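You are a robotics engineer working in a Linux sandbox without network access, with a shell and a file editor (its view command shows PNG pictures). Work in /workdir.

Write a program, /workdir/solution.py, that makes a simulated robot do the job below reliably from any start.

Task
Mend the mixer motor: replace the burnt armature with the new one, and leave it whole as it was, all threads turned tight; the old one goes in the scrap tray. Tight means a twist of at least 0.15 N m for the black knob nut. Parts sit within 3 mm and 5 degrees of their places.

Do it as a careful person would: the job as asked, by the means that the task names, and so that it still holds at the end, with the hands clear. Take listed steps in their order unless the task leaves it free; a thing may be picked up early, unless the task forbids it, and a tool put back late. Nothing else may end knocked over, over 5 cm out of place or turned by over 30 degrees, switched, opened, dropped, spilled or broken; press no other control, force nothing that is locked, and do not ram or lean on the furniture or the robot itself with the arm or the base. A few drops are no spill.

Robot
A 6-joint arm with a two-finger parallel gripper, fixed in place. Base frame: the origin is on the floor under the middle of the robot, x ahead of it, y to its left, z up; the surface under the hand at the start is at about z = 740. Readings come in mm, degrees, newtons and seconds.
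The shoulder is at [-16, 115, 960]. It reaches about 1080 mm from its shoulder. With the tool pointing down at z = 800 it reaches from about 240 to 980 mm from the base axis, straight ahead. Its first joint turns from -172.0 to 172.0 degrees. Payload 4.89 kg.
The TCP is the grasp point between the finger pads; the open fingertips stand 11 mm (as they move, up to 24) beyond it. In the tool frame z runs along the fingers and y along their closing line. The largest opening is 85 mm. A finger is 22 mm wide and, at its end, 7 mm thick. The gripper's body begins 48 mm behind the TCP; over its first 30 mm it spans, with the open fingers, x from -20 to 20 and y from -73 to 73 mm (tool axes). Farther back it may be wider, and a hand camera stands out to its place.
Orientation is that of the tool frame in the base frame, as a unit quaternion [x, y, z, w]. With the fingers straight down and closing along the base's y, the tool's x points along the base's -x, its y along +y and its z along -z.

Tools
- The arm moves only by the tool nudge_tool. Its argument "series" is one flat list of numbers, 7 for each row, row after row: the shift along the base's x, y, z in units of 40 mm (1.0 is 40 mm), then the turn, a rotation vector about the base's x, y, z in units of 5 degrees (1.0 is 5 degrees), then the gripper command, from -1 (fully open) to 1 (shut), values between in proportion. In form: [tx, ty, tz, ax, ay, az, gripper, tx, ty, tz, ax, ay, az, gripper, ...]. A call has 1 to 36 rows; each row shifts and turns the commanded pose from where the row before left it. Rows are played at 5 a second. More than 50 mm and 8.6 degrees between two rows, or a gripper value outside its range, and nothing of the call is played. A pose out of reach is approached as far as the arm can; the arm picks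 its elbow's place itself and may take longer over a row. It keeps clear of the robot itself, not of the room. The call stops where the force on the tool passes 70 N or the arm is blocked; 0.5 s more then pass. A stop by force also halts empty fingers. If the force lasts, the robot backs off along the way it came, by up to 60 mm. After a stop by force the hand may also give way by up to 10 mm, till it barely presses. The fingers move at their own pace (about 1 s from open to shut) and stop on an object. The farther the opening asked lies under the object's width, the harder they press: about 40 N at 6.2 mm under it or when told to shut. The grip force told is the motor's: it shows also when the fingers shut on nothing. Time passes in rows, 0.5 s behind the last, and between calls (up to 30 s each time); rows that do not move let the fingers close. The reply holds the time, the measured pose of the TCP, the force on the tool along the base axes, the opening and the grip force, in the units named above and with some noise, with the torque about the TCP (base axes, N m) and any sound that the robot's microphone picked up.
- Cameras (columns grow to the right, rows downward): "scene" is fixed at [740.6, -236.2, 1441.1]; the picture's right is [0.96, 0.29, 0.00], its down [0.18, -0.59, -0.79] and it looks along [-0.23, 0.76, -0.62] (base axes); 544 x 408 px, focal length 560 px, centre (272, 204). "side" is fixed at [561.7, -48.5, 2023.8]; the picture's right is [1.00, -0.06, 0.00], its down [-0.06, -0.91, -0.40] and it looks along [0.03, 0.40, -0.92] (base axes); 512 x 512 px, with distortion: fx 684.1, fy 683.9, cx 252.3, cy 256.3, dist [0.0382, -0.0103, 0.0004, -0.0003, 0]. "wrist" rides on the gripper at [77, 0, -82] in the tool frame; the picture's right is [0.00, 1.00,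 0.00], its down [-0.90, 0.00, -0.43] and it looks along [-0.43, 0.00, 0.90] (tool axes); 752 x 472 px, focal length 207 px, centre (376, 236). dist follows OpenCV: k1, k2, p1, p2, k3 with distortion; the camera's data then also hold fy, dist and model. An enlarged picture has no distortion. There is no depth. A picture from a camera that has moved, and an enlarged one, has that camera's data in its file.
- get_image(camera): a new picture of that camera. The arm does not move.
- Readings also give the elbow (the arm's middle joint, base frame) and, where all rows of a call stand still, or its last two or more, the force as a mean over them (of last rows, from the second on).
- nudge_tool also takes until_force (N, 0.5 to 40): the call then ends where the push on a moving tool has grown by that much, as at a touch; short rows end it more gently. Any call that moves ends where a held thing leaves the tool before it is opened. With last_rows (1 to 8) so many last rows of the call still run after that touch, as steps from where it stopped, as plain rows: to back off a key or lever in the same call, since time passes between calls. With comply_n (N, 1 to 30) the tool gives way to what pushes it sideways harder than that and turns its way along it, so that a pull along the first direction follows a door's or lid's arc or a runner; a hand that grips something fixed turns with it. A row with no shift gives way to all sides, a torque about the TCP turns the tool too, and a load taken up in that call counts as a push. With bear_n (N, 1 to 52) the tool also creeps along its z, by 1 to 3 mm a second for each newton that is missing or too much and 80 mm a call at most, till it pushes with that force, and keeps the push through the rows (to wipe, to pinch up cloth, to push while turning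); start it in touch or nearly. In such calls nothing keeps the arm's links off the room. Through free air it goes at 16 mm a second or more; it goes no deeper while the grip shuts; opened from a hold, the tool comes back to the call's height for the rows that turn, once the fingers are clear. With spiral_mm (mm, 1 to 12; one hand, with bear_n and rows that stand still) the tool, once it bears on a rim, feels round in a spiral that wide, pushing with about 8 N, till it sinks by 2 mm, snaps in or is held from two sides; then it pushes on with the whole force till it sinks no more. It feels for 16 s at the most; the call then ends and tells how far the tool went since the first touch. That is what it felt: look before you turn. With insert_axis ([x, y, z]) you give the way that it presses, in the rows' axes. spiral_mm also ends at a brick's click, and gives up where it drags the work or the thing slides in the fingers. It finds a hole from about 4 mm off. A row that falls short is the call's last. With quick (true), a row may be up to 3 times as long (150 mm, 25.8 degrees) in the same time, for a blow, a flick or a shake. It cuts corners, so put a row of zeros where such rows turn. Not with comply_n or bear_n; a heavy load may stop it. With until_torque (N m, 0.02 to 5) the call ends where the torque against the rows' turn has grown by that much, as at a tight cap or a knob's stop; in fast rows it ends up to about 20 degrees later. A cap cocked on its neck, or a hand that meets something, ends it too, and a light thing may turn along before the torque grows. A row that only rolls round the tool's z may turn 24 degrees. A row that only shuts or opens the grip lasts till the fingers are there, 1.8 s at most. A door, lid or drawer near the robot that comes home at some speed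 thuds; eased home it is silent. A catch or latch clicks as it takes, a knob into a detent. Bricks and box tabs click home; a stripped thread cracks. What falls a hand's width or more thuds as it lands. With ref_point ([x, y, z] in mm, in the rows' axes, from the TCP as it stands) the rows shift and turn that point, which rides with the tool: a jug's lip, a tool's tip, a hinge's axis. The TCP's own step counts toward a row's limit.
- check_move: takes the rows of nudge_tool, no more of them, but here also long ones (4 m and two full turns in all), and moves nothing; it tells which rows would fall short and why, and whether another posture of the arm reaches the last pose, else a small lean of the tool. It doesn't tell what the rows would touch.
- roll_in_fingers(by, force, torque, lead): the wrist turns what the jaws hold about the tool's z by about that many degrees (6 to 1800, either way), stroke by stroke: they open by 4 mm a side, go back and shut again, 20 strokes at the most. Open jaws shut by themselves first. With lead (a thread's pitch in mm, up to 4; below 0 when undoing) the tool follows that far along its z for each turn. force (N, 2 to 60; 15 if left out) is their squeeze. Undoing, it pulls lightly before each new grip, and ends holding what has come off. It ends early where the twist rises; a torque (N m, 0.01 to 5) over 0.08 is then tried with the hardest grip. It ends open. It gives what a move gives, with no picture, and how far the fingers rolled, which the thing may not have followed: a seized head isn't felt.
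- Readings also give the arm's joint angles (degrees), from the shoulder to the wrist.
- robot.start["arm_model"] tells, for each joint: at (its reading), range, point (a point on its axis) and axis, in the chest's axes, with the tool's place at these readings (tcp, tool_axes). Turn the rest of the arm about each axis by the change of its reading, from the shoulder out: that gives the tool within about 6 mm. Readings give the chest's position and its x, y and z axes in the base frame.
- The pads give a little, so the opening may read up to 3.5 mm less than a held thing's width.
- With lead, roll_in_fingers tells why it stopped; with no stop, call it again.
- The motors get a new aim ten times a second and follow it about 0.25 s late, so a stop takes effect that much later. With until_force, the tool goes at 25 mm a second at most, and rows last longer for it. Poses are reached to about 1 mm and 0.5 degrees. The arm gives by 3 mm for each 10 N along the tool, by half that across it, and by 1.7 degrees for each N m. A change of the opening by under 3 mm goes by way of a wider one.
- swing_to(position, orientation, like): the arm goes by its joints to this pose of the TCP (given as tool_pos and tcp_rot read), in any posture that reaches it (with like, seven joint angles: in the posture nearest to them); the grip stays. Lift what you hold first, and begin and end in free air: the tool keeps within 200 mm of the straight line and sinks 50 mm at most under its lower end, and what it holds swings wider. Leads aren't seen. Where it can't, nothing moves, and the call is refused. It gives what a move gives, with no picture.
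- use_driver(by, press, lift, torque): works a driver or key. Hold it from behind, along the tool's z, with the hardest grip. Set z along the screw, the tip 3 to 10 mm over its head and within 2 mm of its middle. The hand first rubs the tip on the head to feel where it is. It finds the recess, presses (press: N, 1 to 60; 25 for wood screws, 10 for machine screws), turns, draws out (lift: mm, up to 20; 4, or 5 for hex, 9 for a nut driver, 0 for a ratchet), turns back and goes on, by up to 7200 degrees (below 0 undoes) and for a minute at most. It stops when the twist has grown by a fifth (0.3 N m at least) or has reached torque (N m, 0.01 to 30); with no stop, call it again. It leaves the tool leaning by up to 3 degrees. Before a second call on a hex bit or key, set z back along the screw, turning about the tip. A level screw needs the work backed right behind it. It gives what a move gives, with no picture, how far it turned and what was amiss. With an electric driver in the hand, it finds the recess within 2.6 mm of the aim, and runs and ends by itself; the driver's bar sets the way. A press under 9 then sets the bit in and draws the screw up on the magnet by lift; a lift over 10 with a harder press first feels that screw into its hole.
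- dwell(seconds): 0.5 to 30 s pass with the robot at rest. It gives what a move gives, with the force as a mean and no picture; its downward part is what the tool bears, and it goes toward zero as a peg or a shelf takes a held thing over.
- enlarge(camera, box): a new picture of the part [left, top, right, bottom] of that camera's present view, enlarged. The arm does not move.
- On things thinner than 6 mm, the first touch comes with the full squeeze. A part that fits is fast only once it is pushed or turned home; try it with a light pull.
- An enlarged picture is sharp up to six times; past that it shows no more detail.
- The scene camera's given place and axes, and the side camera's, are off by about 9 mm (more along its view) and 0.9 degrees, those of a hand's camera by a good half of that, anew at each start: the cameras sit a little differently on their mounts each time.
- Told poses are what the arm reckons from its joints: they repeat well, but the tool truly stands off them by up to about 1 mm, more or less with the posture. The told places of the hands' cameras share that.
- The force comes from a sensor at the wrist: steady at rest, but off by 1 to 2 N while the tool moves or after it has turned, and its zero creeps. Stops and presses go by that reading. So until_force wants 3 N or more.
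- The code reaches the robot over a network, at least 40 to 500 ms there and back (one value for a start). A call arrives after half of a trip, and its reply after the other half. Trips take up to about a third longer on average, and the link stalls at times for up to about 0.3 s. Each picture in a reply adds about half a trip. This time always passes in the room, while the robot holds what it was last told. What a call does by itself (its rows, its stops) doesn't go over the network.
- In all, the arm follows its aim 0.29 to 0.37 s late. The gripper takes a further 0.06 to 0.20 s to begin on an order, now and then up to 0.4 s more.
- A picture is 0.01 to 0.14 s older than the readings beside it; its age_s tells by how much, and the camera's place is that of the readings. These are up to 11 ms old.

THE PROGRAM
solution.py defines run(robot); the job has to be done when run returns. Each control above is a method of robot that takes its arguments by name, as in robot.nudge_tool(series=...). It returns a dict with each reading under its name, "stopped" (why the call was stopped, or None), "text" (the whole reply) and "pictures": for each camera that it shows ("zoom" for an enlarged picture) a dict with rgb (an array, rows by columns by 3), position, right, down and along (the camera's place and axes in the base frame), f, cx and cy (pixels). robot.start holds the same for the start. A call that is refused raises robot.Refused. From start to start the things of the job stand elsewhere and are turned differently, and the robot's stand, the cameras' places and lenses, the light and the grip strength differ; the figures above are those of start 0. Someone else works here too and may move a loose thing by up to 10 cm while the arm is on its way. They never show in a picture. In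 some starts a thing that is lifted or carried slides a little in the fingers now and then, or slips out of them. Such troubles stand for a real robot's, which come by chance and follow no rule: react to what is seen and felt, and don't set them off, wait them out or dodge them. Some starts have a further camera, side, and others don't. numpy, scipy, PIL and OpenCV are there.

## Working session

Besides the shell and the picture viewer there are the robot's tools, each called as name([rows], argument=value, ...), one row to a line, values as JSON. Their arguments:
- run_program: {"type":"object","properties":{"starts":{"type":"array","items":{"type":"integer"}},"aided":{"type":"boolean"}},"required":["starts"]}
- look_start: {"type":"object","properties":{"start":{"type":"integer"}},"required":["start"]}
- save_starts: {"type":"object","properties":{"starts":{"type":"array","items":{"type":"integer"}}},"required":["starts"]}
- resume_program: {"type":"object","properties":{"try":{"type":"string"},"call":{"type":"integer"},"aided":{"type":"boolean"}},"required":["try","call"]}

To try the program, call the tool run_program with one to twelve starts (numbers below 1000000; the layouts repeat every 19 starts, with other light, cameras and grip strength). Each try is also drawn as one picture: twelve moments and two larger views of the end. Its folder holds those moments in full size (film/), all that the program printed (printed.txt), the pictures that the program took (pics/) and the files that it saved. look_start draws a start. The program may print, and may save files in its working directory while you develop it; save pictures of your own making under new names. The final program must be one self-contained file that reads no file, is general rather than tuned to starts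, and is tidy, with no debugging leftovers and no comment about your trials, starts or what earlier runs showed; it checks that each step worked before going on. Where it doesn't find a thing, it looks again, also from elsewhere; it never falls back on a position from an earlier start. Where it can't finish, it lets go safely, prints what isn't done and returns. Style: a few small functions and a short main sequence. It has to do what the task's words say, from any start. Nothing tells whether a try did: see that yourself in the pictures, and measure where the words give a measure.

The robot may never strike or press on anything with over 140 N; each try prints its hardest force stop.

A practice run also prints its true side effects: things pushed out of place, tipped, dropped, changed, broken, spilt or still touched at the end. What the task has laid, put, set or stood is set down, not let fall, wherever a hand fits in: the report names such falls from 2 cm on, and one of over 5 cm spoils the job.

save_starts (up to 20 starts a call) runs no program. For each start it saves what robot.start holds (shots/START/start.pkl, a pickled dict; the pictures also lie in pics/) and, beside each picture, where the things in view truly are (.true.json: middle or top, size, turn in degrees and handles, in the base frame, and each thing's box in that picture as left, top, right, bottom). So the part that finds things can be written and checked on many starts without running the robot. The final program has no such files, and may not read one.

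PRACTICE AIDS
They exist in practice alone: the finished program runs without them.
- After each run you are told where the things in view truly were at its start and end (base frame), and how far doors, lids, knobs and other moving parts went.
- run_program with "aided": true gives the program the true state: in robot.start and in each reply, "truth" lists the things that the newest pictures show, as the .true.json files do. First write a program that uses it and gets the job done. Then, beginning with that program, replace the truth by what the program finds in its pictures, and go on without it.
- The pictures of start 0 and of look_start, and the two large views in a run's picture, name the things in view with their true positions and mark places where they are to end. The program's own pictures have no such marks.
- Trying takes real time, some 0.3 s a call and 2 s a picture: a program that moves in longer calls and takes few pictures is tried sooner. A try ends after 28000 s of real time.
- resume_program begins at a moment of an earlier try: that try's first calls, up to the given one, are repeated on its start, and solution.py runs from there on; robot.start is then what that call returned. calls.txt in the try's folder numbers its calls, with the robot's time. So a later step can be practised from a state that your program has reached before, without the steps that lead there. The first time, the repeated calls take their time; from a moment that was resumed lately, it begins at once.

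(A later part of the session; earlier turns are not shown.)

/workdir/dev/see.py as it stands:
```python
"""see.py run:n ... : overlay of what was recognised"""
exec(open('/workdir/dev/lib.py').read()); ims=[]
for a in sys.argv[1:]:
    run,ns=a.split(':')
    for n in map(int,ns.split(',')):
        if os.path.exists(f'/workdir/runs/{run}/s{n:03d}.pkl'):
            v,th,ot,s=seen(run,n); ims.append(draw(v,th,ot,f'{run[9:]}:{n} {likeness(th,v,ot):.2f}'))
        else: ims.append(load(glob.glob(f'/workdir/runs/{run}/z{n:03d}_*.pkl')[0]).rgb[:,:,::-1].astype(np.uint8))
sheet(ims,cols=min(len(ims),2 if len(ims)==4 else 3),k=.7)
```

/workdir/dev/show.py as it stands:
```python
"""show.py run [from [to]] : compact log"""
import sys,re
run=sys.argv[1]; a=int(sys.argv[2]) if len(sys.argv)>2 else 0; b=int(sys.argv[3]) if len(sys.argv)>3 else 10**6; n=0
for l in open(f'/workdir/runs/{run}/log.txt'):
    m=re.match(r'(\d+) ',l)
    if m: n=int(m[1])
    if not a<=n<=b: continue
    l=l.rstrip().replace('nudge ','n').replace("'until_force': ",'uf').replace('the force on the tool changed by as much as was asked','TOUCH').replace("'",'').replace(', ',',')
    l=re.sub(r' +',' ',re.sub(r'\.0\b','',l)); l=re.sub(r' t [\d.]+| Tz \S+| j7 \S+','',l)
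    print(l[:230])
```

run_program(starts=[1,7,10,14,15,16,18,21,22,23,24,25], aided=true)

```text
start 1: the program ran to its end; ended at 1307 s after 230 calls; force stops 0; side effects: mixer burnt is still touched; picture: runs/015_start1/film.png
truly, at the start (base frame, mm): new armature middle [646.0, 436.0, 803.0], turned -42.0 degrees; bearing bridge middle [468.0, 454.0, 837.0], turned -45.0 degrees; black knob nut middle [440.0, 482.0, 858.0], turned -45.0 degrees; black knob nut middle [496.0, 426.0, 858.0], turned -45.0 degrees; burnt armature middle [468.0, 454.0, 807.0], turned -45.0 degrees; mixer scrap top [491.0, 644.0, 744.0], turned 44.0 degrees
truly, at the end (base frame, mm): new armature middle [646.0, 436.0, 803.0], turned -42.0 degrees; bearing bridge middle [461.0, 267.0, 753.0], turned -45.0 degrees; black knob nut middle [331.0, 426.0, 750.0], turned -175.0 degrees; black knob nut middle [381.0, 358.0, 750.0], turned 171.0 degrees; burnt armature middle [449.0, 435.0, 1026.0], turned -43.0 degrees; mixer scrap top [491.0, 644.0, 744.0], turned 44.0 degrees; mixer motor frame middle [468.0, 454.0, 802.0], turned -45.0 degrees; armature stand middle [646.0, 436.0, 749.0], turned -42.0 degrees; scrap tray middle [491.0, 644.0, 755.0], turned 44.0 degrees; canopy middle [312.0, 744.0, 774.0], turned -45.0 degrees; lock nut middle [227.0, 673.0, 747.0], turned -45.0 degrees; leaflet middle [687.0, 787.0, 873.0], turned -45.0 degrees
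scrap: the burnt armature is not to be seen
scrap: the tray is no longer where it was
scrap: the tray is no longer where it was
scrap: the tray is no longer where it was
scrap: the tray is no longer where it was
not done

start 7: the program ran to its end; ended at 1128 s after 238 calls; force stops 0; side effects: none; picture: runs/015_start7/film.png
truly, at the start (base frame, mm): new armature middle [823.0, 426.0, 803.0], turned -44.0 degrees; bearing bridge middle [574.0, 419.0, 837.0], turned -45.0 degrees; black knob nut middle [546.0, 447.0, 858.0], turned -45.0 degrees; black knob nut middle [602.0, 390.0, 858.0], turned -45.0 degrees; burnt armature middle [574.0, 419.0, 807.0], turned -45.0 degrees; mixer scrap top [651.0, 551.0, 744.0], turned 80.0 degrees
truly, at the end (base frame, mm): new armature middle [574.0, 419.0, 807.0], turned -74.0 degrees; bearing bridge middle [574.0, 419.0, 837.0], turned -45.0 degrees; black knob nut middle [545.0, 447.0, 858.0], turned 110.0 degrees; black knob nut middle [602.0, 390.0, 858.0], turned 112.0 degrees; burnt armature middle [645.0, 557.0, 763.0], turned -97.0 degrees; mixer scrap top [652.0, 551.0, 744.0], turned 80.0 degrees; mixer motor frame middle [574.0, 419.0, 802.0], turned -45.0 degrees; scrap tray middle [652.0, 551.0, 755.0], turned 80.0 degrees; armature stand middle [823.0, 426.0, 749.0], turned -44.0 degrees; canopy middle [419.0, 709.0, 774.0], turned -45.0 degrees; leaflet middle [803.0, 706.0, 873.0], turned -41.0 degrees; lock nut middle [334.0, 638.0, 747.0], turned -45.0 degrees

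start 10: the program ran to its end; ended at 1180 s after 250 calls; force stops 0; side effects: none; picture: runs/015_start10/film.png
truly, at the start (base frame, mm): new armature middle [772.0, 428.0, 803.0], turned -58.0 degrees; bearing bridge middle [539.0, 454.0, 837.0], turned -45.0 degrees; black knob nut middle [511.0, 482.0, 858.0], turned -45.0 degrees; black knob nut middle [567.0, 426.0, 858.0], turned -45.0 degrees; burnt armature middle [539.0, 454.0, 807.0], turned -45.0 degrees; mixer scrap top [632.0, 601.0, 744.0], turned 28.0 degrees; mixer motor frame middle [539.0, 454.0, 802.0], turned -45.0 degrees
truly, at the end (base frame, mm): new armature middle [539.0, 454.0, 807.0], turned -88.0 degrees; bearing bridge middle [539.0, 454.0, 837.0], turned -45.0 degrees; black knob nut middle [510.0, 482.0, 858.0], turned 141.0 degrees; black knob nut middle [567.0, 425.0, 858.0], turned 103.0 degrees; burnt armature middle [637.0, 595.0, 763.0], turned 27.0 degrees; mixer scrap top [632.0, 601.0, 744.0], turned 28.0 degrees; mixer motor frame middle [539.0, 453.0, 802.0], turned -45.0 degrees; scrap tray middle [632.0, 601.0, 755.0], turned 28.0 degrees; armature stand middle [772.0, 428.0, 749.0], turned -58.0 degrees; canopy middle [383.0, 744.0, 774.0], turned -45.0 degrees; leaflet middle [788.0, 730.0, 873.0], turned -46.0 degrees; lock nut middle [298.0, 673.0, 747.0], turned -45.0 degrees
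park: stopped in row 19: the held thing left the tool; the commanded pose is now the measured one

start 14: the program ran to its end; ended at 1059 s after 224 calls; force stops 0; side effects: none; picture: runs/015_start14/film.png
truly, at the start (base frame, mm): new armature middle [749.0, 356.0, 803.0], turned -53.0 degrees; bearing bridge middle [574.0, 348.0, 837.0], turned -45.0 degrees; black knob nut middle [546.0, 376.0, 858.0], turned -45.0 degrees; black knob nut middle [602.0, 320.0, 858.0], turned -45.0 degrees; burnt armature middle [574.0, 348.0, 807.0], turned -45.0 degrees; mixer scrap top [560.0, 551.0, 744.0], turned -39.0 degrees; mixer motor frame middle [574.0, 348.0, 802.0], turned -45.0 degrees
truly, at the end (base frame, mm): new armature middle [574.0, 348.0, 807.0], turned -83.0 degrees; bearing bridge middle [574.0, 348.0, 837.0], turned -45.0 degrees; black knob nut middle [546.0, 376.0, 858.0], turned 110.0 degrees; black knob nut middle [602.0, 319.0, 858.0], turned -64.0 degrees; burnt armature middle [552.0, 548.0, 763.0], turned -38.0 degrees; mixer scrap top [560.0, 551.0, 744.0], turned -39.0 degrees; mixer motor frame middle [574.0, 348.0, 802.0], turned -45.0 degrees; armature stand middle [749.0, 356.0, 749.0], turned -53.0 degrees; scrap tray middle [560.0, 551.0, 755.0], turned -39.0 degrees; canopy middle [419.0, 638.0, 774.0], turned -45.0 degrees; leaflet middle [833.0, 620.0, 873.0], turned -46.0 degrees; lock nut middle [334.0, 567.0, 747.0], turned -45.0 degrees

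start 15: the program ran to its end; ended at 1648 s after 335 calls; force stops 0; side effects: none; picture: runs/015_start15/film.png
truly, at the start (base frame, mm): new armature middle [652.0, 345.0, 803.0], turned -43.0 degrees; bearing bridge middle [503.0, 348.0, 837.0], turned -45.0 degrees; black knob nut middle [475.0, 376.0, 858.0], turned -45.0 degrees; black knob nut middle [532.0, 320.0, 858.0], turned -45.0 degrees; burnt armature middle [503.0, 348.0, 807.0], turned -45.0 degrees; mixer scrap top [568.0, 507.0, 744.0], turned -46.0 degrees; mixer motor frame middle [503.0, 348.0, 802.0], turned -45.0 degrees; scrap tray middle [568.0, 507.0, 755.0], turned -46.0 degrees; armature stand middle [652.0, 345.0, 749.0], turned -43.0 degrees; canopy middle [348.0, 638.0, 774.0], turned -45.0 degrees; lock nut middle [263.0, 567.0, 747.0], turned -45.0 degrees; leaflet middle [717.0, 665.0, 873.0], turned -46.0 degrees
truly, at the end (base frame, mm): new armature middle [504.0, 348.0, 807.0], turned -87.0 degrees; bearing bridge middle [503.0, 348.0, 837.0], turned -46.0 degrees; black knob nut middle [475.0, 376.0, 858.0], turned -37.0 degrees; black knob nut middle [531.0, 319.0, 858.0], turned -55.0 degrees; burnt armature middle [560.0, 504.0, 763.0], turned -45.0 degrees; mixer scrap top [568.0, 507.0, 744.0], turned -46.0 degrees; mixer motor frame middle [503.0, 348.0, 802.0], turned -46.0 degrees; armature stand middle [651.0, 345.0, 749.0], turned -42.0 degrees; scrap tray middle [568.0, 507.0, 755.0], turned -46.0 degrees; canopy middle [348.0, 638.0, 774.0], turned -45.0 degrees; leaflet middle [717.0, 665.0, 873.0], turned -46.0 degrees; lock nut middle [263.0, 567.0, 747.0], turned -45.0 degrees
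park: the knob nut has slipped out
mount: the new armature has slipped out

start 16: the program ran to its end; ended at 2548 s after 399 calls; force stops 0; side effects: none; picture: runs/015_start16/film.png
truly, at the start (base frame, mm): new armature middle [804.0, 409.0, 803.0], turned -60.0 degrees; bearing bridge middle [645.0, 490.0, 837.0], turned -45.0 degrees; black knob nut middle [616.0, 518.0, 858.0], turned -45.0 degrees; black knob nut middle [673.0, 461.0, 858.0], turned -45.0 degrees; burnt armature middle [645.0, 490.0, 807.0], turned -45.0 degrees; mixer scrap top [634.0, 719.0, 744.0], turned -41.0 degrees; mixer motor frame middle [645.0, 490.0, 802.0], turned -45.0 degrees
truly, at the end (base frame, mm): new armature middle [804.0, 409.0, 803.0], turned -60.0 degrees; bearing bridge middle [615.0, 306.0, 753.0], turned -45.0 degrees; black knob nut middle [495.0, 476.0, 750.0], turned 173.0 degrees; black knob nut middle [544.0, 406.0, 750.0], turned 173.0 degrees; burnt armature middle [615.0, 721.0, 763.0], turned 151.0 degrees; mixer scrap top [634.0, 719.0, 744.0], turned -41.0 degrees; mixer motor frame middle [645.0, 489.0, 802.0], turned -45.0 degrees; armature stand middle [804.0, 409.0, 749.0], turned -60.0 degrees; scrap tray middle [634.0, 719.0, 755.0], turned -41.0 degrees; canopy middle [489.0, 779.0, 774.0], turned -45.0 degrees; lock nut middle [404.0, 709.0, 747.0], turned -45.0 degrees; leaflet middle [926.0, 749.0, 873.0], turned -44.0 degrees
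scrap: the burnt armature is not to be seen
scrap: stopped in row 9: the held thing left the tool; the commanded pose is now the measured one
scrap: the burnt armature is not to be seen
scrap: the hand can't get at the burnt armature
scrap: the hand can't get at the burnt armature
not done

start 18: the program ran to its end; ended at 1160 s after 235 calls; force stops 0; side effects: none; picture: runs/015_start18/film.png
truly, at the start (base frame, mm): new armature middle [774.0, 406.0, 803.0], turned -82.0 degrees; bearing bridge middle [539.0, 383.0, 837.0], turned -45.0 degrees; black knob nut middle [511.0, 412.0, 858.0], turned -45.0 degrees; black knob nut middle [567.0, 355.0, 858.0], turned -45.0 degrees; burnt armature middle [539.0, 383.0, 807.0], turned -45.0 degrees; mixer scrap top [554.0, 576.0, 744.0], turned -27.0 degrees
truly, at the end (base frame, mm): new armature middle [539.0, 383.0, 807.0], turned -112.0 degrees; bearing bridge middle [539.0, 383.0, 837.0], turned -45.0 degrees; black knob nut middle [510.0, 411.0, 858.0], turned 94.0 degrees; black knob nut middle [567.0, 355.0, 858.0], turned -57.0 degrees; burnt armature middle [550.0, 577.0, 763.0], turned -27.0 degrees; mixer scrap top [554.0, 576.0, 744.0], turned -27.0 degrees; mixer motor frame middle [539.0, 383.0, 802.0], turned -45.0 degrees; scrap tray middle [554.0, 576.0, 755.0], turned -27.0 degrees; armature stand middle [774.0, 406.0, 749.0], turned -82.0 degrees; canopy middle [383.0, 673.0, 774.0], turned -45.0 degrees; lock nut middle [298.0, 602.0, 747.0], turned -45.0 degrees; leaflet middle [783.0, 685.0, 873.0], turned -42.0 degrees

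start 21: the program ran to its end; ended at 1832 s after 306 calls; force stops 0; side effects: none; picture: runs/015_start21/film.png
truly, at the start (base frame, mm): new armature middle [726.0, 390.0, 803.0], turned -70.0 degrees; bearing bridge middle [503.0, 419.0, 837.0], turned -45.0 degrees; black knob nut middle [475.0, 447.0, 858.0], turned -45.0 degrees; black knob nut middle [532.0, 390.0, 858.0], turned -45.0 degrees; burnt armature middle [503.0, 419.0, 807.0], turned -45.0 degrees; mixer scrap top [524.0, 599.0, 744.0], turned 56.0 degrees
truly, at the end (base frame, mm): new armature middle [503.0, 419.0, 807.0], turned -100.0 degrees; bearing bridge middle [503.0, 418.0, 837.0], turned -45.0 degrees; black knob nut middle [475.0, 447.0, 858.0], turned 175.0 degrees; black knob nut middle [531.0, 390.0, 858.0], turned 122.0 degrees; burnt armature middle [522.0, 608.0, 763.0], turned -123.0 degrees; mixer scrap top [524.0, 599.0, 744.0], turned 56.0 degrees; mixer motor frame middle [503.0, 419.0, 802.0], turned -45.0 degrees; scrap tray middle [524.0, 599.0, 755.0], turned 56.0 degrees; armature stand middle [726.0, 390.0, 749.0], turned -70.0 degrees; leaflet middle [744.0, 663.0, 873.0], turned -43.0 degrees; canopy middle [348.0, 709.0, 774.0], turned -45.0 degrees; lock nut middle [263.0, 638.0, 747.0], turned -45.0 degrees
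mount: the knob nut does not sit in its place
mount: the knob nut has not come off into the fingers

start 22: the program ran to its end; ended at 1137 s after 232 calls; force stops 0; side effects: none; picture: runs/015_start22/film.png
truly, at the start (base frame, mm): new armature middle [785.0, 433.0, 803.0], turned -49.0 degrees; bearing bridge middle [539.0, 383.0, 837.0], turned -45.0 degrees; black knob nut middle [511.0, 412.0, 858.0], turned -45.0 degrees; black knob nut middle [567.0, 355.0, 858.0], turned -45.0 degrees; burnt armature middle [539.0, 383.0, 807.0], turned -45.0 degrees; mixer scrap top [667.0, 515.0, 744.0], turned 133.0 degrees; mixer motor frame middle [539.0, 383.0, 802.0], turned -45.0 degrees
truly, at the end (base frame, mm): new armature middle [538.0, 383.0, 807.0], turned -79.0 degrees; bearing bridge middle [539.0, 383.0, 837.0], turned -45.0 degrees; black knob nut middle [510.0, 411.0, 858.0], turned 132.0 degrees; black knob nut middle [567.0, 355.0, 858.0], turned -60.0 degrees; burnt armature middle [668.0, 505.0, 763.0], turned -48.0 degrees; mixer scrap top [667.0, 515.0, 744.0], turned 133.0 degrees; mixer motor frame middle [538.0, 383.0, 802.0], turned -45.0 degrees; scrap tray middle [667.0, 515.0, 755.0], turned 133.0 degrees; armature stand middle [785.0, 433.0, 749.0], turned -49.0 degrees; canopy middle [383.0, 673.0, 774.0], turned -45.0 degrees; lock nut middle [298.0, 602.0, 747.0], turned -45.0 degrees; leaflet middle [809.0, 673.0, 873.0], turned -45.0 degrees

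start 23: the program ran to its end; ended at 1509 s after 369 calls; force stops 0; side effects: none; picture: runs/015_start23/film.png
truly, at the start (base frame, mm): new armature middle [669.0, 377.0, 803.0], turned -77.0 degrees; bearing bridge middle [468.0, 383.0, 837.0], turned -45.0 degrees; black knob nut middle [440.0, 412.0, 858.0], turned -45.0 degrees; black knob nut middle [496.0, 355.0, 858.0], turned -45.0 degrees; burnt armature middle [468.0, 383.0, 807.0], turned -45.0 degrees; mixer scrap top [498.0, 594.0, 744.0], turned -15.0 degrees; mixer motor frame middle [468.0, 383.0, 802.0], turned -45.0 degrees; armature stand middle [669.0, 377.0, 749.0], turned -77.0 degrees
truly, at the end (base frame, mm): new armature middle [468.0, 383.0, 807.0], turned -108.0 degrees; bearing bridge middle [468.0, 383.0, 837.0], turned 135.0 degrees; black knob nut middle [440.0, 411.0, 858.0], turned 129.0 degrees; black knob nut middle [496.0, 355.0, 858.0], turned 107.0 degrees; burnt armature middle [495.0, 587.0, 763.0], turned -15.0 degrees; mixer scrap top [498.0, 594.0, 744.0], turned -15.0 degrees; mixer motor frame middle [468.0, 383.0, 802.0], turned -45.0 degrees; armature stand middle [669.0, 377.0, 749.0], turned -77.0 degrees; scrap tray middle [498.0, 594.0, 755.0], turned -15.0 degrees; canopy middle [313.0, 673.0, 774.0], turned -45.0 degrees; leaflet middle [756.0, 640.0, 873.0], turned -45.0 degrees; lock nut middle [228.0, 602.0, 747.0], turned -45.0 degrees
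park: stopped in row 15: the held thing left the tool; the commanded pose is now the measured one
park: the bearing bridge has not met the table where it should
park: stopped in row 11: the held thing left the tool; the commanded pose is now the measured one
park: the bearing bridge has slipped out
scrap: the tray is no longer where it was
mount: the knob nut has not gone home

start 24: the program ran to its end; ended at 612 s after 104 calls; force stops 0; side effects: none; picture: runs/015_start24/film.png
truly, at the start (base frame, mm): new armature middle [745.0, 486.0, 803.0], turned -52.0 degrees; bearing bridge middle [468.0, 454.0, 837.0], turned -45.0 degrees; black knob nut middle [440.0, 482.0, 858.0], turned -45.0 degrees; black knob nut middle [496.0, 426.0, 858.0], turned -45.0 degrees; burnt armature middle [468.0, 454.0, 807.0], turned -45.0 degrees; mixer scrap top [565.0, 569.0, 744.0], turned 8.0 degrees
truly, at the end (base frame, mm): new armature middle [745.0, 486.0, 803.0], turned -52.0 degrees; bearing bridge middle [468.0, 453.0, 837.0], turned -45.0 degrees; black knob nut middle [369.0, 491.0, 752.0], turned -13.0 degrees; black knob nut middle [381.0, 357.0, 750.0], turned -172.0 degrees; burnt armature middle [468.0, 453.0, 807.0], turned -45.0 degrees; mixer scrap top [565.0, 569.0, 744.0], turned 8.0 degrees; mixer motor frame middle [468.0, 453.0, 802.0], turned -45.0 degrees; scrap tray middle [565.0, 569.0, 755.0], turned 8.0 degrees; armature stand middle [745.0, 487.0, 749.0], turned -52.0 degrees; canopy middle [313.0, 744.0, 774.0], turned -45.0 degrees; lock nut middle [228.0, 673.0, 747.0], turned -45.0 degrees; leaflet middle [759.0, 714.0, 873.0], turned -46.0 degrees
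park: the knob nut has slipped out
park: the knob nut is no longer where it was
park: the knob nut is no longer where it was
park: the knob nut is no longer where it was
park: the knob nut is no longer where it was
not done

start 25: the program ran to its end; ended at 571 s after 105 calls; force stops 0; side effects: none; picture: runs/015_start25/film.png
truly, at the start (base frame, mm): new armature middle [824.0, 438.0, 803.0], turned -48.0 degrees; bearing bridge middle [574.0, 419.0, 837.0], turned -45.0 degrees; black knob nut middle [546.0, 447.0, 858.0], turned -45.0 degrees; black knob nut middle [602.0, 390.0, 858.0], turned -45.0 degrees; burnt armature middle [574.0, 419.0, 807.0], turned -45.0 degrees; mixer scrap top [617.0, 595.0, 744.0], turned 34.0 degrees; mixer motor frame middle [574.0, 419.0, 802.0], turned -45.0 degrees
truly, at the end (base frame, mm): new armature middle [824.0, 438.0, 803.0], turned -48.0 degrees; bearing bridge middle [574.0, 418.0, 837.0], turned -45.0 degrees; black knob nut middle [456.0, 465.0, 751.0], turned -137.0 degrees; black knob nut middle [472.0, 335.0, 750.0], turned 171.0 degrees; burnt armature middle [574.0, 418.0, 807.0], turned -45.0 degrees; mixer scrap top [617.0, 595.0, 744.0], turned 34.0 degrees; mixer motor frame middle [574.0, 418.0, 802.0], turned -45.0 degrees; scrap tray middle [617.0, 595.0, 755.0], turned 34.0 degrees; armature stand middle [824.0, 438.0, 749.0], turned -48.0 degrees; canopy middle [419.0, 709.0, 774.0], turned -45.0 degrees; leaflet middle [835.0, 683.0, 873.0], turned -41.0 degrees; lock nut middle [334.0, 638.0, 747.0], turned -45.0 degrees
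park: stopped in row 18: the held thing left the tool; the commanded pose is now the measured one
park: the knob nut is no longer where it was
park: the knob nut is no longer where it was
park: the knob nut is no longer where it was
park: the knob nut is no longer where it was
not done
```

```bash
cd /workdir; cat > dev/ev.sh <<'E'
#!/bin/bash
# ev.sh RUN pattern before after
python /workdir/dev/show.py $1 | grep -v " pic " | grep -m${5:-1} -B$3 -A$4 "$2" | cut -c1-${W:-170}
E
chmod +x dev/ev.sh; dev/ev.sh 015_start24 "has slipped" 5 14; echo; dev/ev.sh 015_start25 "PRINT park: stopped" 4 14
```

```text
53 roll_ 0 {by: -1800,lead: -0.8,torque: 0.6} [440,481.7,881.2] h-170 l0.5 F [0.6,7,-9.3] gap 37.1 0.1 [fingers rolled: -720,strokes: 5]
54 roll_ 0 {by: -1800,lead: -0.8,torque: 0.6} [439.6,481.8,888.2] h-170 l0.6 F [0.6,7.4,-8.9] gap 24 27.9 it has come off its thread and is still held [fingers rolled: -5
55 n4 {uf15} [439.5,481.6,905.9] h-170 l0.6 F [0,-0.4,-0.1] gap 24 27.1
 SEE 56 knob nut 0.94 [438. 481. 884.] tilt 0.6 err [-1.7 -0.5 -2.5] t0 slide [-1.7 -0.2 2.9] [-0.1 -0.1 0. ]
57 n21 [329.6,425.8,797.1] h45 l0 F [-0.3,-4.9,5.3] gap 17.6 1.2
PRINT park: the knob nut has slipped out
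58 n1 [329.6,425.8,797.1] h45 l0.1 F [-0.7,-5.1,5.2] gap 36 0
59 n16 [330.5,425.3,1040.6] h58 l0.3 F [0,-3.6,4.2] gap 84.8 0
 SEE 60 knob nut 0.00 [315. 420. 804.] tilt 0 err [-53.7 -70.6 52.1] t90
 CONFIRM False [331. 427. 775.] [315. 420. 804.] tilt 0 err [-53.7 -70.6 52.1] t90
 SEE 62 knob nut 0.57 [386. 356. 725.] tilt 1.8 err [ 5. -0.7 -24.6] t0
63 n13 [385.9,355.8,1040] h147 l0.4 F [0,0.3,0.1] gap 84.8 0
 CONFIRM True [375. 355. 780.] [380. 357. 750.] tilt 2.4 err [-0.5 -0.4 0.1] t0
65 n14 [381.4,356.4,1040.3] h48 l0.4 F [-0.7,-4.7,5.3] gap 84.8 0.1
67 n14 [378,354.7,825] h15 l8 F [0.1,-6.6,7.7] gap 70.1 0
 SEE 68 knob nut 0.00 [381. 357. 750.] tilt 2.4 err [-0. 0.3 0.1] t0
PRINT park: the knob nut is no longer where it was
69 n1 [378,355.1,824.3] h15 l8 F [-0.6,-7.3,7.5] gap 84.8 0.1
70 n14 [380,356.3,1040.2] h48 l0.4 F [-0.2,-4.4,5] gap 84.8 0
 SEE 71 knob nut 0.63 [388. 367. 718.] tilt 22.6 err [ 6.6 9.8 -32.1] t0

59 roll_ 0 {by: -1800,lead: -0.8,torque: 0.6} [546,446.3,888.4] h179 l0.7 F [-3.9,-1.9,-1] gap 24 27.7 it has come off its thread and is still held [fingers rolled: -540,
60 n4 {uf15} [546.2,446.2,906.5] h179 l0.7 F [0.1,-0.4,0.7] gap 24 27.8
 SEE 61 knob nut 0.94 [545. 446. 884.] tilt 0.8 err [-1. -0.2 -1.7] t0 slide [-1.9 -0.2 3.1] [-0. 0.1 -0. ]
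62 n22 [450.9,416.6,851.2] h66 l0.1 F [1.2,0.7,0.7] gap 0 21.9 stopped in row 18: the held thing left the tool [heard: thud]
PRINT park: stopped in row 18: the held thing left the tool; the commanded pose is now the measured one
63 n1 [451,416.6,851.1] h66 l0.1 F [1.4,0.8,0.3] gap 36 0.2
64 n12 [452.6,417.5,1040.3] h47 l0 F [2.1,1.3,0.7] gap 84.8 0
 SEE 65 knob nut 0.15 [452. 434. 799.] tilt 30.6 err [ -3.9 -30.9 48.3] t58
 CONFIRM False [452. 418. 829.] [452. 434. 799.] tilt 30.6 err [ -3.9 -30.9 48.3] t58
 SEE 67 knob nut 0.56 [477. 331. 729.] tilt 30.2 err [ 5.1 -4.2 -20.5] t0
68 n13 [477.6,330.6,1039.7] h138 l0.1 F [0.4,0.5,0] gap 84.8 0.1
 CONFIRM True [468. 334. 780.] [473. 334. 749.] tilt 10 err [ 0.8 -1.4 -1.4] t0
70 n14 [474.4,336.3,1040.2] h39 l0.2 F [2.9,1.3,0.9] gap 84.8 0
72 n15 [473.7,334.2,823.3] h-56 l0.5 F [6.1,3.7,1.4] gap 70 0.1
 SEE 73 knob nut 0.00 [473. 334. 749.] tilt 10 err [ 1.2 -1.4 -1.4] t0
PRINT park: the knob nut is no longer where it was
74 n1 [473.3,334.4,823] h-56 l0.3 F [5.7,3.4,1.3] gap 84 0.1
75 n15 [473.1,333,1040.6] h39 l0.2 F [2.5,1.2,0.2] gap 84 0.1
 SEE 76 knob nut 0.76 [470. 329. 773.] tilt 21.1 err [-2. -6.4 22.9] t0
```

```bash
cd /workdir && dev/ev.sh 015_start1 "STEP scrap" 0 75 | grep -v "^[0-9]* n1 "
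```

```text
STEP scrap [burnt armature] frame [467.6 454.6 740. ] tilt 0 yaw -44.7
79 n25 [488.4,648.8,1040.2] h56 l0.2 F [-4.7,4.5,-1] gap 85.2 0
 SEE 80 scrap tray 0.88 [491. 645. 755.] tilt 0 err [ 0.5 0.7 -0.2] t0
 CONFIRM True [489. 649. 755.] [491. 645. 755.] tilt 0 err [ 0.5 0.7 -0.2] t0
81 n15 [467.4,453,899] h-15 l0.5 F [-0.9,1.2,-0.1] gap 70.4 0.1
 SEE 82 burnt armature 0.71 [468. 454. 807.] tilt 0 err [-0.4 0.4 -0. ] t0
86 n10 {uf6} [468.3,454.7,843.5] h-15 l0.4 F [0.1,0.6,0.6] gap 37.2 0
90 n10 {uf15} [467.1,454,888.7] h-15 l0.5 F [0.4,1,-4.8] gap 22.8 26.4
 SEE 91 burnt armature 0.70 [467. 454. 852.] tilt 0.2 err [-0.6 0.4 0.3] t0 slide [-0.1 0.2 -0.4] [-0.2 -0.1 -0. ]
92 n16 [482.6,652.8,897.2] h-45 l30 F [-0.1,1.3,-4.4] gap 22.8 26.4
 SEE 93 scrap tray 0.61 [491. 647. 755.] tilt 0 err [-0.4 2.6 -0.2] t0
 SEE 94 burnt armature 0.76 [469. 665. 865.] tilt 30 err [-0.6 -0.3 0.5] t30 slide [-0.1 0. 0. ] [-0. 0.1 0. ]
95 n5 [481.9,654.8,839.2] h-45 l30.2 F [0.6,0.9,-3.8] gap 22.8 27
96 n10 {uf4} [481.8,654.6,826.3] h-45 l30.2 F [0.4,0,-3.4] gap 22.8 26.7 stopped in row 8: TOUCH
97 n11 {uf15} [516.2,621,785.9] h-45 l30.9 F [-0.5,0.8,10.8] gap 22.8 26.7
99 n4 [515.3,620.9,836.1] h-45 l30 F [-0.5,0.2,-0.5] gap 36.4 0
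100 n19 [503.9,633.9,1041] h55 l0.3 F [-4.6,2.3,-1.7] gap 85.2 0
 SEE 101 burnt armature 0.57 [489. 636. 772.] tilt 76.9 err [-1.9 -1.7 9.5] t90
102 n15 [489.6,636,1040.7] h156 l0.2 F [-7.5,5,-1.4] gap 85.2 0
 CONFIRM False [504. 634. 755.] [489. 638. 769.] tilt 78.5 err [-1.8 -0.4 5.7] t90
 SEE 105 burnt armature 0.38 [627. 782. 706.] tilt 72.3 err [135.9 144.4 -56.6] t90
 CONFIRM False [612. 766. 760.] [627. 782. 706.] tilt 72.3 err [135.9 144.4 -56.6] t90
 SEE 106 burnt armature 0.38 [655. 740. 738.] tilt 72.6 err [163.9 102.2 -24.8] t90
 CONFIRM False [640. 718. 795.] [655. 740. 738.] tilt 72.6 err [163.9 102.2 -24.8] t90
 SEE 107 burnt armature 0.35 [469. 496. 776.] tilt 108.2 err [ -21.9 -141.7 13.2] t90
 CONFIRM False [460. 494. 760.] [469. 496. 776.] tilt 108.2 err [ -21.9 -141.7 13.2] t90
 SEE 108 burnt armature 0.41 [489. 661. 779.] tilt 93.4 err [-2.3 22.6 15.9] t90
 CONFIRM False [488. 666. 760.] [489. 661. 779.] tilt 93.4 err [-2.3 22.6 15.9] t90
109 n3 [504.5,633.7,1039.8] h155 l0.2 F [-7.6,5.5,-1.8] gap 85.2 0.1
 SEE 110 burnt armature 0.40 [497. 637. 778.] tilt 75 err [ 6.1 -1.2 15.2] t90
 CONFIRM False [504. 634. 755.] [497. 637. 778.] tilt 75 err [ 6.1 -1.2 15.2] t90
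 SEE 112 burnt armature 0.41 [654. 727. 770.] tilt 73.8 err [163.4 89.2 6.7] t90
 CONFIRM False [640. 718. 795.] [654. 727. 770.] tilt 73.8 err [163.4 89.2 6.7] t90
 SEE 113 burnt armature 0.41 [488. 662. 786.] tilt 91.8 err [-3.3 23.5 23.3] t90
 CONFIRM False [488. 666. 760.] [488. 662. 786.] tilt 91.8 err [-3.3 23.5 23.3] t90
 SEE 114 burnt armature 0.38 [619. 787. 710.] tilt 73.7 err [127.6 149.2 -52.5] t90
 CONFIRM False [608. 770. 760.] [619. 787. 710.] tilt 73.7 err [127.6 149.2 -52.5] t90
 SEE 115 burnt armature 0.41 [492. 495. 889.] tilt 35.2 err [ 0.9 -143.3 126.1] t90
 CONFIRM False [488. 478. 860.] [492. 495. 889.] tilt 35.2 err [ 0.9 -143.3 126.1] t90
117 n16 [523.5,409.7,1040.7] h41 l0.1 F [-3.5,2,-0.2] gap 85.2 0.1
 SEE 118 burnt armature 0.17 [535. 417. 729.] tilt 89.3 err [ 43.6 -220.6 -33.9] t90
 CONFIRM False [523. 410. 788.] [535. 417. 729.] tilt 89.3 err [ 43.6 -220.6 -33.9] t90
 SEE 120 burnt armature 0.29 [512. 423. 756.] tilt 19.3 err [ 21.2 -214.9 -6.6] t90
 CONFIRM False [523. 422. 760.] [512. 423. 756.] tilt 19.3 err [ 21.2 -214.9 -6.6] t90
 SEE 121 burnt armature 0.51 [468. 429. 867.] tilt 17.9 err [ -23.2 -209.5 103.9] t90
122 n15 [469.2,428.3,1040.8] h147 l0.3 F [-7.8,5.3,-1.2] gap 85.2 0.1
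 CONFIRM False [467. 434. 860.] [469. 441. 821.] tilt 18 err [ -22.2 -196.6 57.7] t90
 SEE 124 burnt armature 0.08 [690. 367. 819.] tilt 78.5 err [ 198.7 -271.3 55.8] t90
 CONFIRM False [715. 362. 795.] [690. 367. 819.] tilt 78.5 err [ 198.7 -271.3 55.8] t90
 SEE 125 burnt armature 0.46 [466. 659. 759.] tilt 104 err [-25.3 20.7 -3.8] t90
 CONFIRM False [471. 602. 825.] [466. 659. 759.] tilt 104 err [-25.3 20.7 -3.8] t90
126 n30 [99.6,828.1,1040] h87 l0.1 F [-6.3,3.7,-0.7] gap 85.2 0
 SEE 127 burnt armature 0.35 [ 99. 973. 764.] tilt 111.3 err [-391.9 334.9 0.8] t90
 CONFIRM False [103. 949. 788.] [ 99. 973. 764.] tilt 111.3 err [-391.9 334.9 0.8] t90
 SEE 129 burnt armature 0.54 [ 215. 1040. 730.] tilt 36.4 err [-275.6 402.3 -33.4] t90
130 n14 [185.7,832,1040.8] h-179 l0.3 F [-8.7,5.8,-1.5] gap 85.2 0.1
 CONFIRM False [199. 997. 788.] [ 213. 1033. 738.] tilt 35.3 err [-277.6 395.2 -24.7] t90
 SEE 132 burnt armature 0.26 [226. 816. 838.] tilt 34.5 err [-264.6 178.2 75.1] t90
 CONFIRM False [211. 805. 795.] [226. 816. 838.] tilt 34.5 err [-264.6 178.2 75.1] t90
 SEE 133 burnt armature 0.24 [ 168. 1042. 789.] tilt 32.4 err [-323.5 404. 26.1] t90
 CONFIRM False [ 155. 1037. 788.] [ 168. 1042. 789.] tilt 32.4 err [-323.5 404. 26.1] t90
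 SEE 134 burnt armature 0.45 [ 61. 974. 760.] tilt 106.7 err [-429.8 336.2 -2.5] t90
 CONFIRM False [ 67. 981. 761.] [ 61. 974. 760.] tilt 106.7 err [-429.8 336.2 -2.5] t90
135 n31 [687.8,562.2,1040.5] h42 l0.3 F [-4.5,2.4,-1.4] gap 85.2 0.1
 SEE 136 burnt armature 0.34 [860. 727. 780.] tilt 54.5 err [369.5 89.3 16.9] t90
 CONFIRM False [866. 725. 776.] [860. 727. 780.] tilt 54.5 err [369.5 89.3 16.9] t90
 SEE 138 burnt armature 0.43 [716. 724. 733.] tilt 36.2 err [224.7 85.7 -30.2] t90
 CONFIRM False [710. 693. 788.] [716. 724. 733.] tilt 36.2 err [224.7 85.7 -30.2] t90
 SEE 139 burnt armature 0.22 [797. 584. 782.] tilt 87.3 err [306.2 -53.6 19.1] t90
```

```bash
cd /workdir && grep -h "SEE\|CONFIRM\|PRINT" runs/015_start1/log.txt | tail -32 | cut -c1-150; python dev/see.py 015_start1:93,101,103,110,108,129
```

```text
   SEE 186 burnt armature 0.27 [753. 609. 725.] tilt 36.4 err [262.5 -28.9 -38.3] t90 
   CONFIRM False [740. 613. 776.] [753. 609. 725.] tilt 36.4 err [262.5 -28.9 -38.3] t90
   SEE 188 burnt armature 0.32 [725. 688. 734.] tilt 74.1 err [234.3  50.1 -29.2] t90 
   CONFIRM False [716. 685. 795.] [725. 688. 734.] tilt 74.1 err [234.3  50.1 -29.2] t90
   SEE 189 burnt armature 0.45 [760. 660. 730.] tilt 87.3 err [268.8  22.2 -33.5] t90 
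   CONFIRM False [760. 653. 760.] [760. 660. 730.] tilt 87.3 err [268.8  22.2 -33.5] t90
   SEE 190 burnt armature 0.33 [796. 618. 734.] tilt 73.9 err [304.6 -19.8 -29.4] t90 
   CONFIRM False [784. 621. 788.] [796. 618. 734.] tilt 73.9 err [304.6 -19.8 -29.4] t90
   SEE 191 burnt armature 0.17 [910. 576. 805.] tilt 90.0 err [418.6 -61.8  41.9] t90 
   CONFIRM False [924. 565. 776.] [910. 576. 805.] tilt 90.0 err [418.6 -61.8  41.9] t90
PRINT scrap: the burnt armature is not to be seen
   SEE 194 burnt armature 0.55 [493. 640. 754.] tilt 83.2 err [ 1.5  1.6 -9.1] t90 
   CONFIRM True [504. 634. 755.] [491. 639. 762.] tilt 88.6 err [-0.4  0.6 -1. ] t90
   SEE 198 scrap tray 0.86 [491. 645. 755.] tilt 0.0 err [ 0.2  0.9 -0.2] t0 
   CONFIRM True [491. 647. 755.] [491. 645. 755.] tilt 0.0 err [ 0.2  0.9 -0.2] t0
   SEE 200 burnt armature 0.70 [491. 637. 762.] tilt 88.6 err [-0.5 -0.5 -1. ] t90 
   SEE 212 burnt armature 0.78 [490. 637. 781.] tilt 89.3 err [ 0.   0.3 -0. ] t90 slide [-0.2  0.9 -0.8] [-0.   0.6 -0.4]
   SEE 214 scrap tray 0.52 [491. 645. 755.] tilt 0.0 err [ 0.2  1.5 -0.2] t0 
PRINT scrap: the tray is no longer where it was
   SEE 217 scrap tray 0.78 [491. 645. 755.] tilt 0.0 err [ 0.1  0.9 -0.2] t0 
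   CONFIRM True [491. 645. 755.] [491. 645. 755.] tilt 0.0 err [ 0.1  0.9 -0.2] t0
   SEE 219 scrap tray 0.51 [492. 645. 755.] tilt 0.0 err [ 0.6  1.5 -0.2] t0 
PRINT scrap: the tray is no longer where it was
   SEE 222 scrap tray 0.78 [491. 645. 755.] tilt 0.0 err [ 0.1  1.  -0.2] t0 
   CONFIRM True [491. 645. 755.] [491. 645. 755.] tilt 0.0 err [ 0.1  1.  -0.2] t0
   SEE 224 scrap tray 0.52 [491. 646. 755.] tilt 0.0 err [ 0.3  1.6 -0.2] t0 
PRINT scrap: the tray is no longer where it was
   SEE 227 scrap tray 0.77 [491. 645. 755.] tilt 0.0 err [ 0.3  0.9 -0.2] t0 
   CONFIRM True [491. 645. 755.] [491. 645. 755.] tilt 0.0 err [ 0.3  0.9 -0.2] t0
   SEE 229 scrap tray 0.50 [491. 646. 755.] tilt 0.0 err [ 0.2  1.5 -0.2] t0 
PRINT scrap: the tray is no longer where it was
PRINT not done
```

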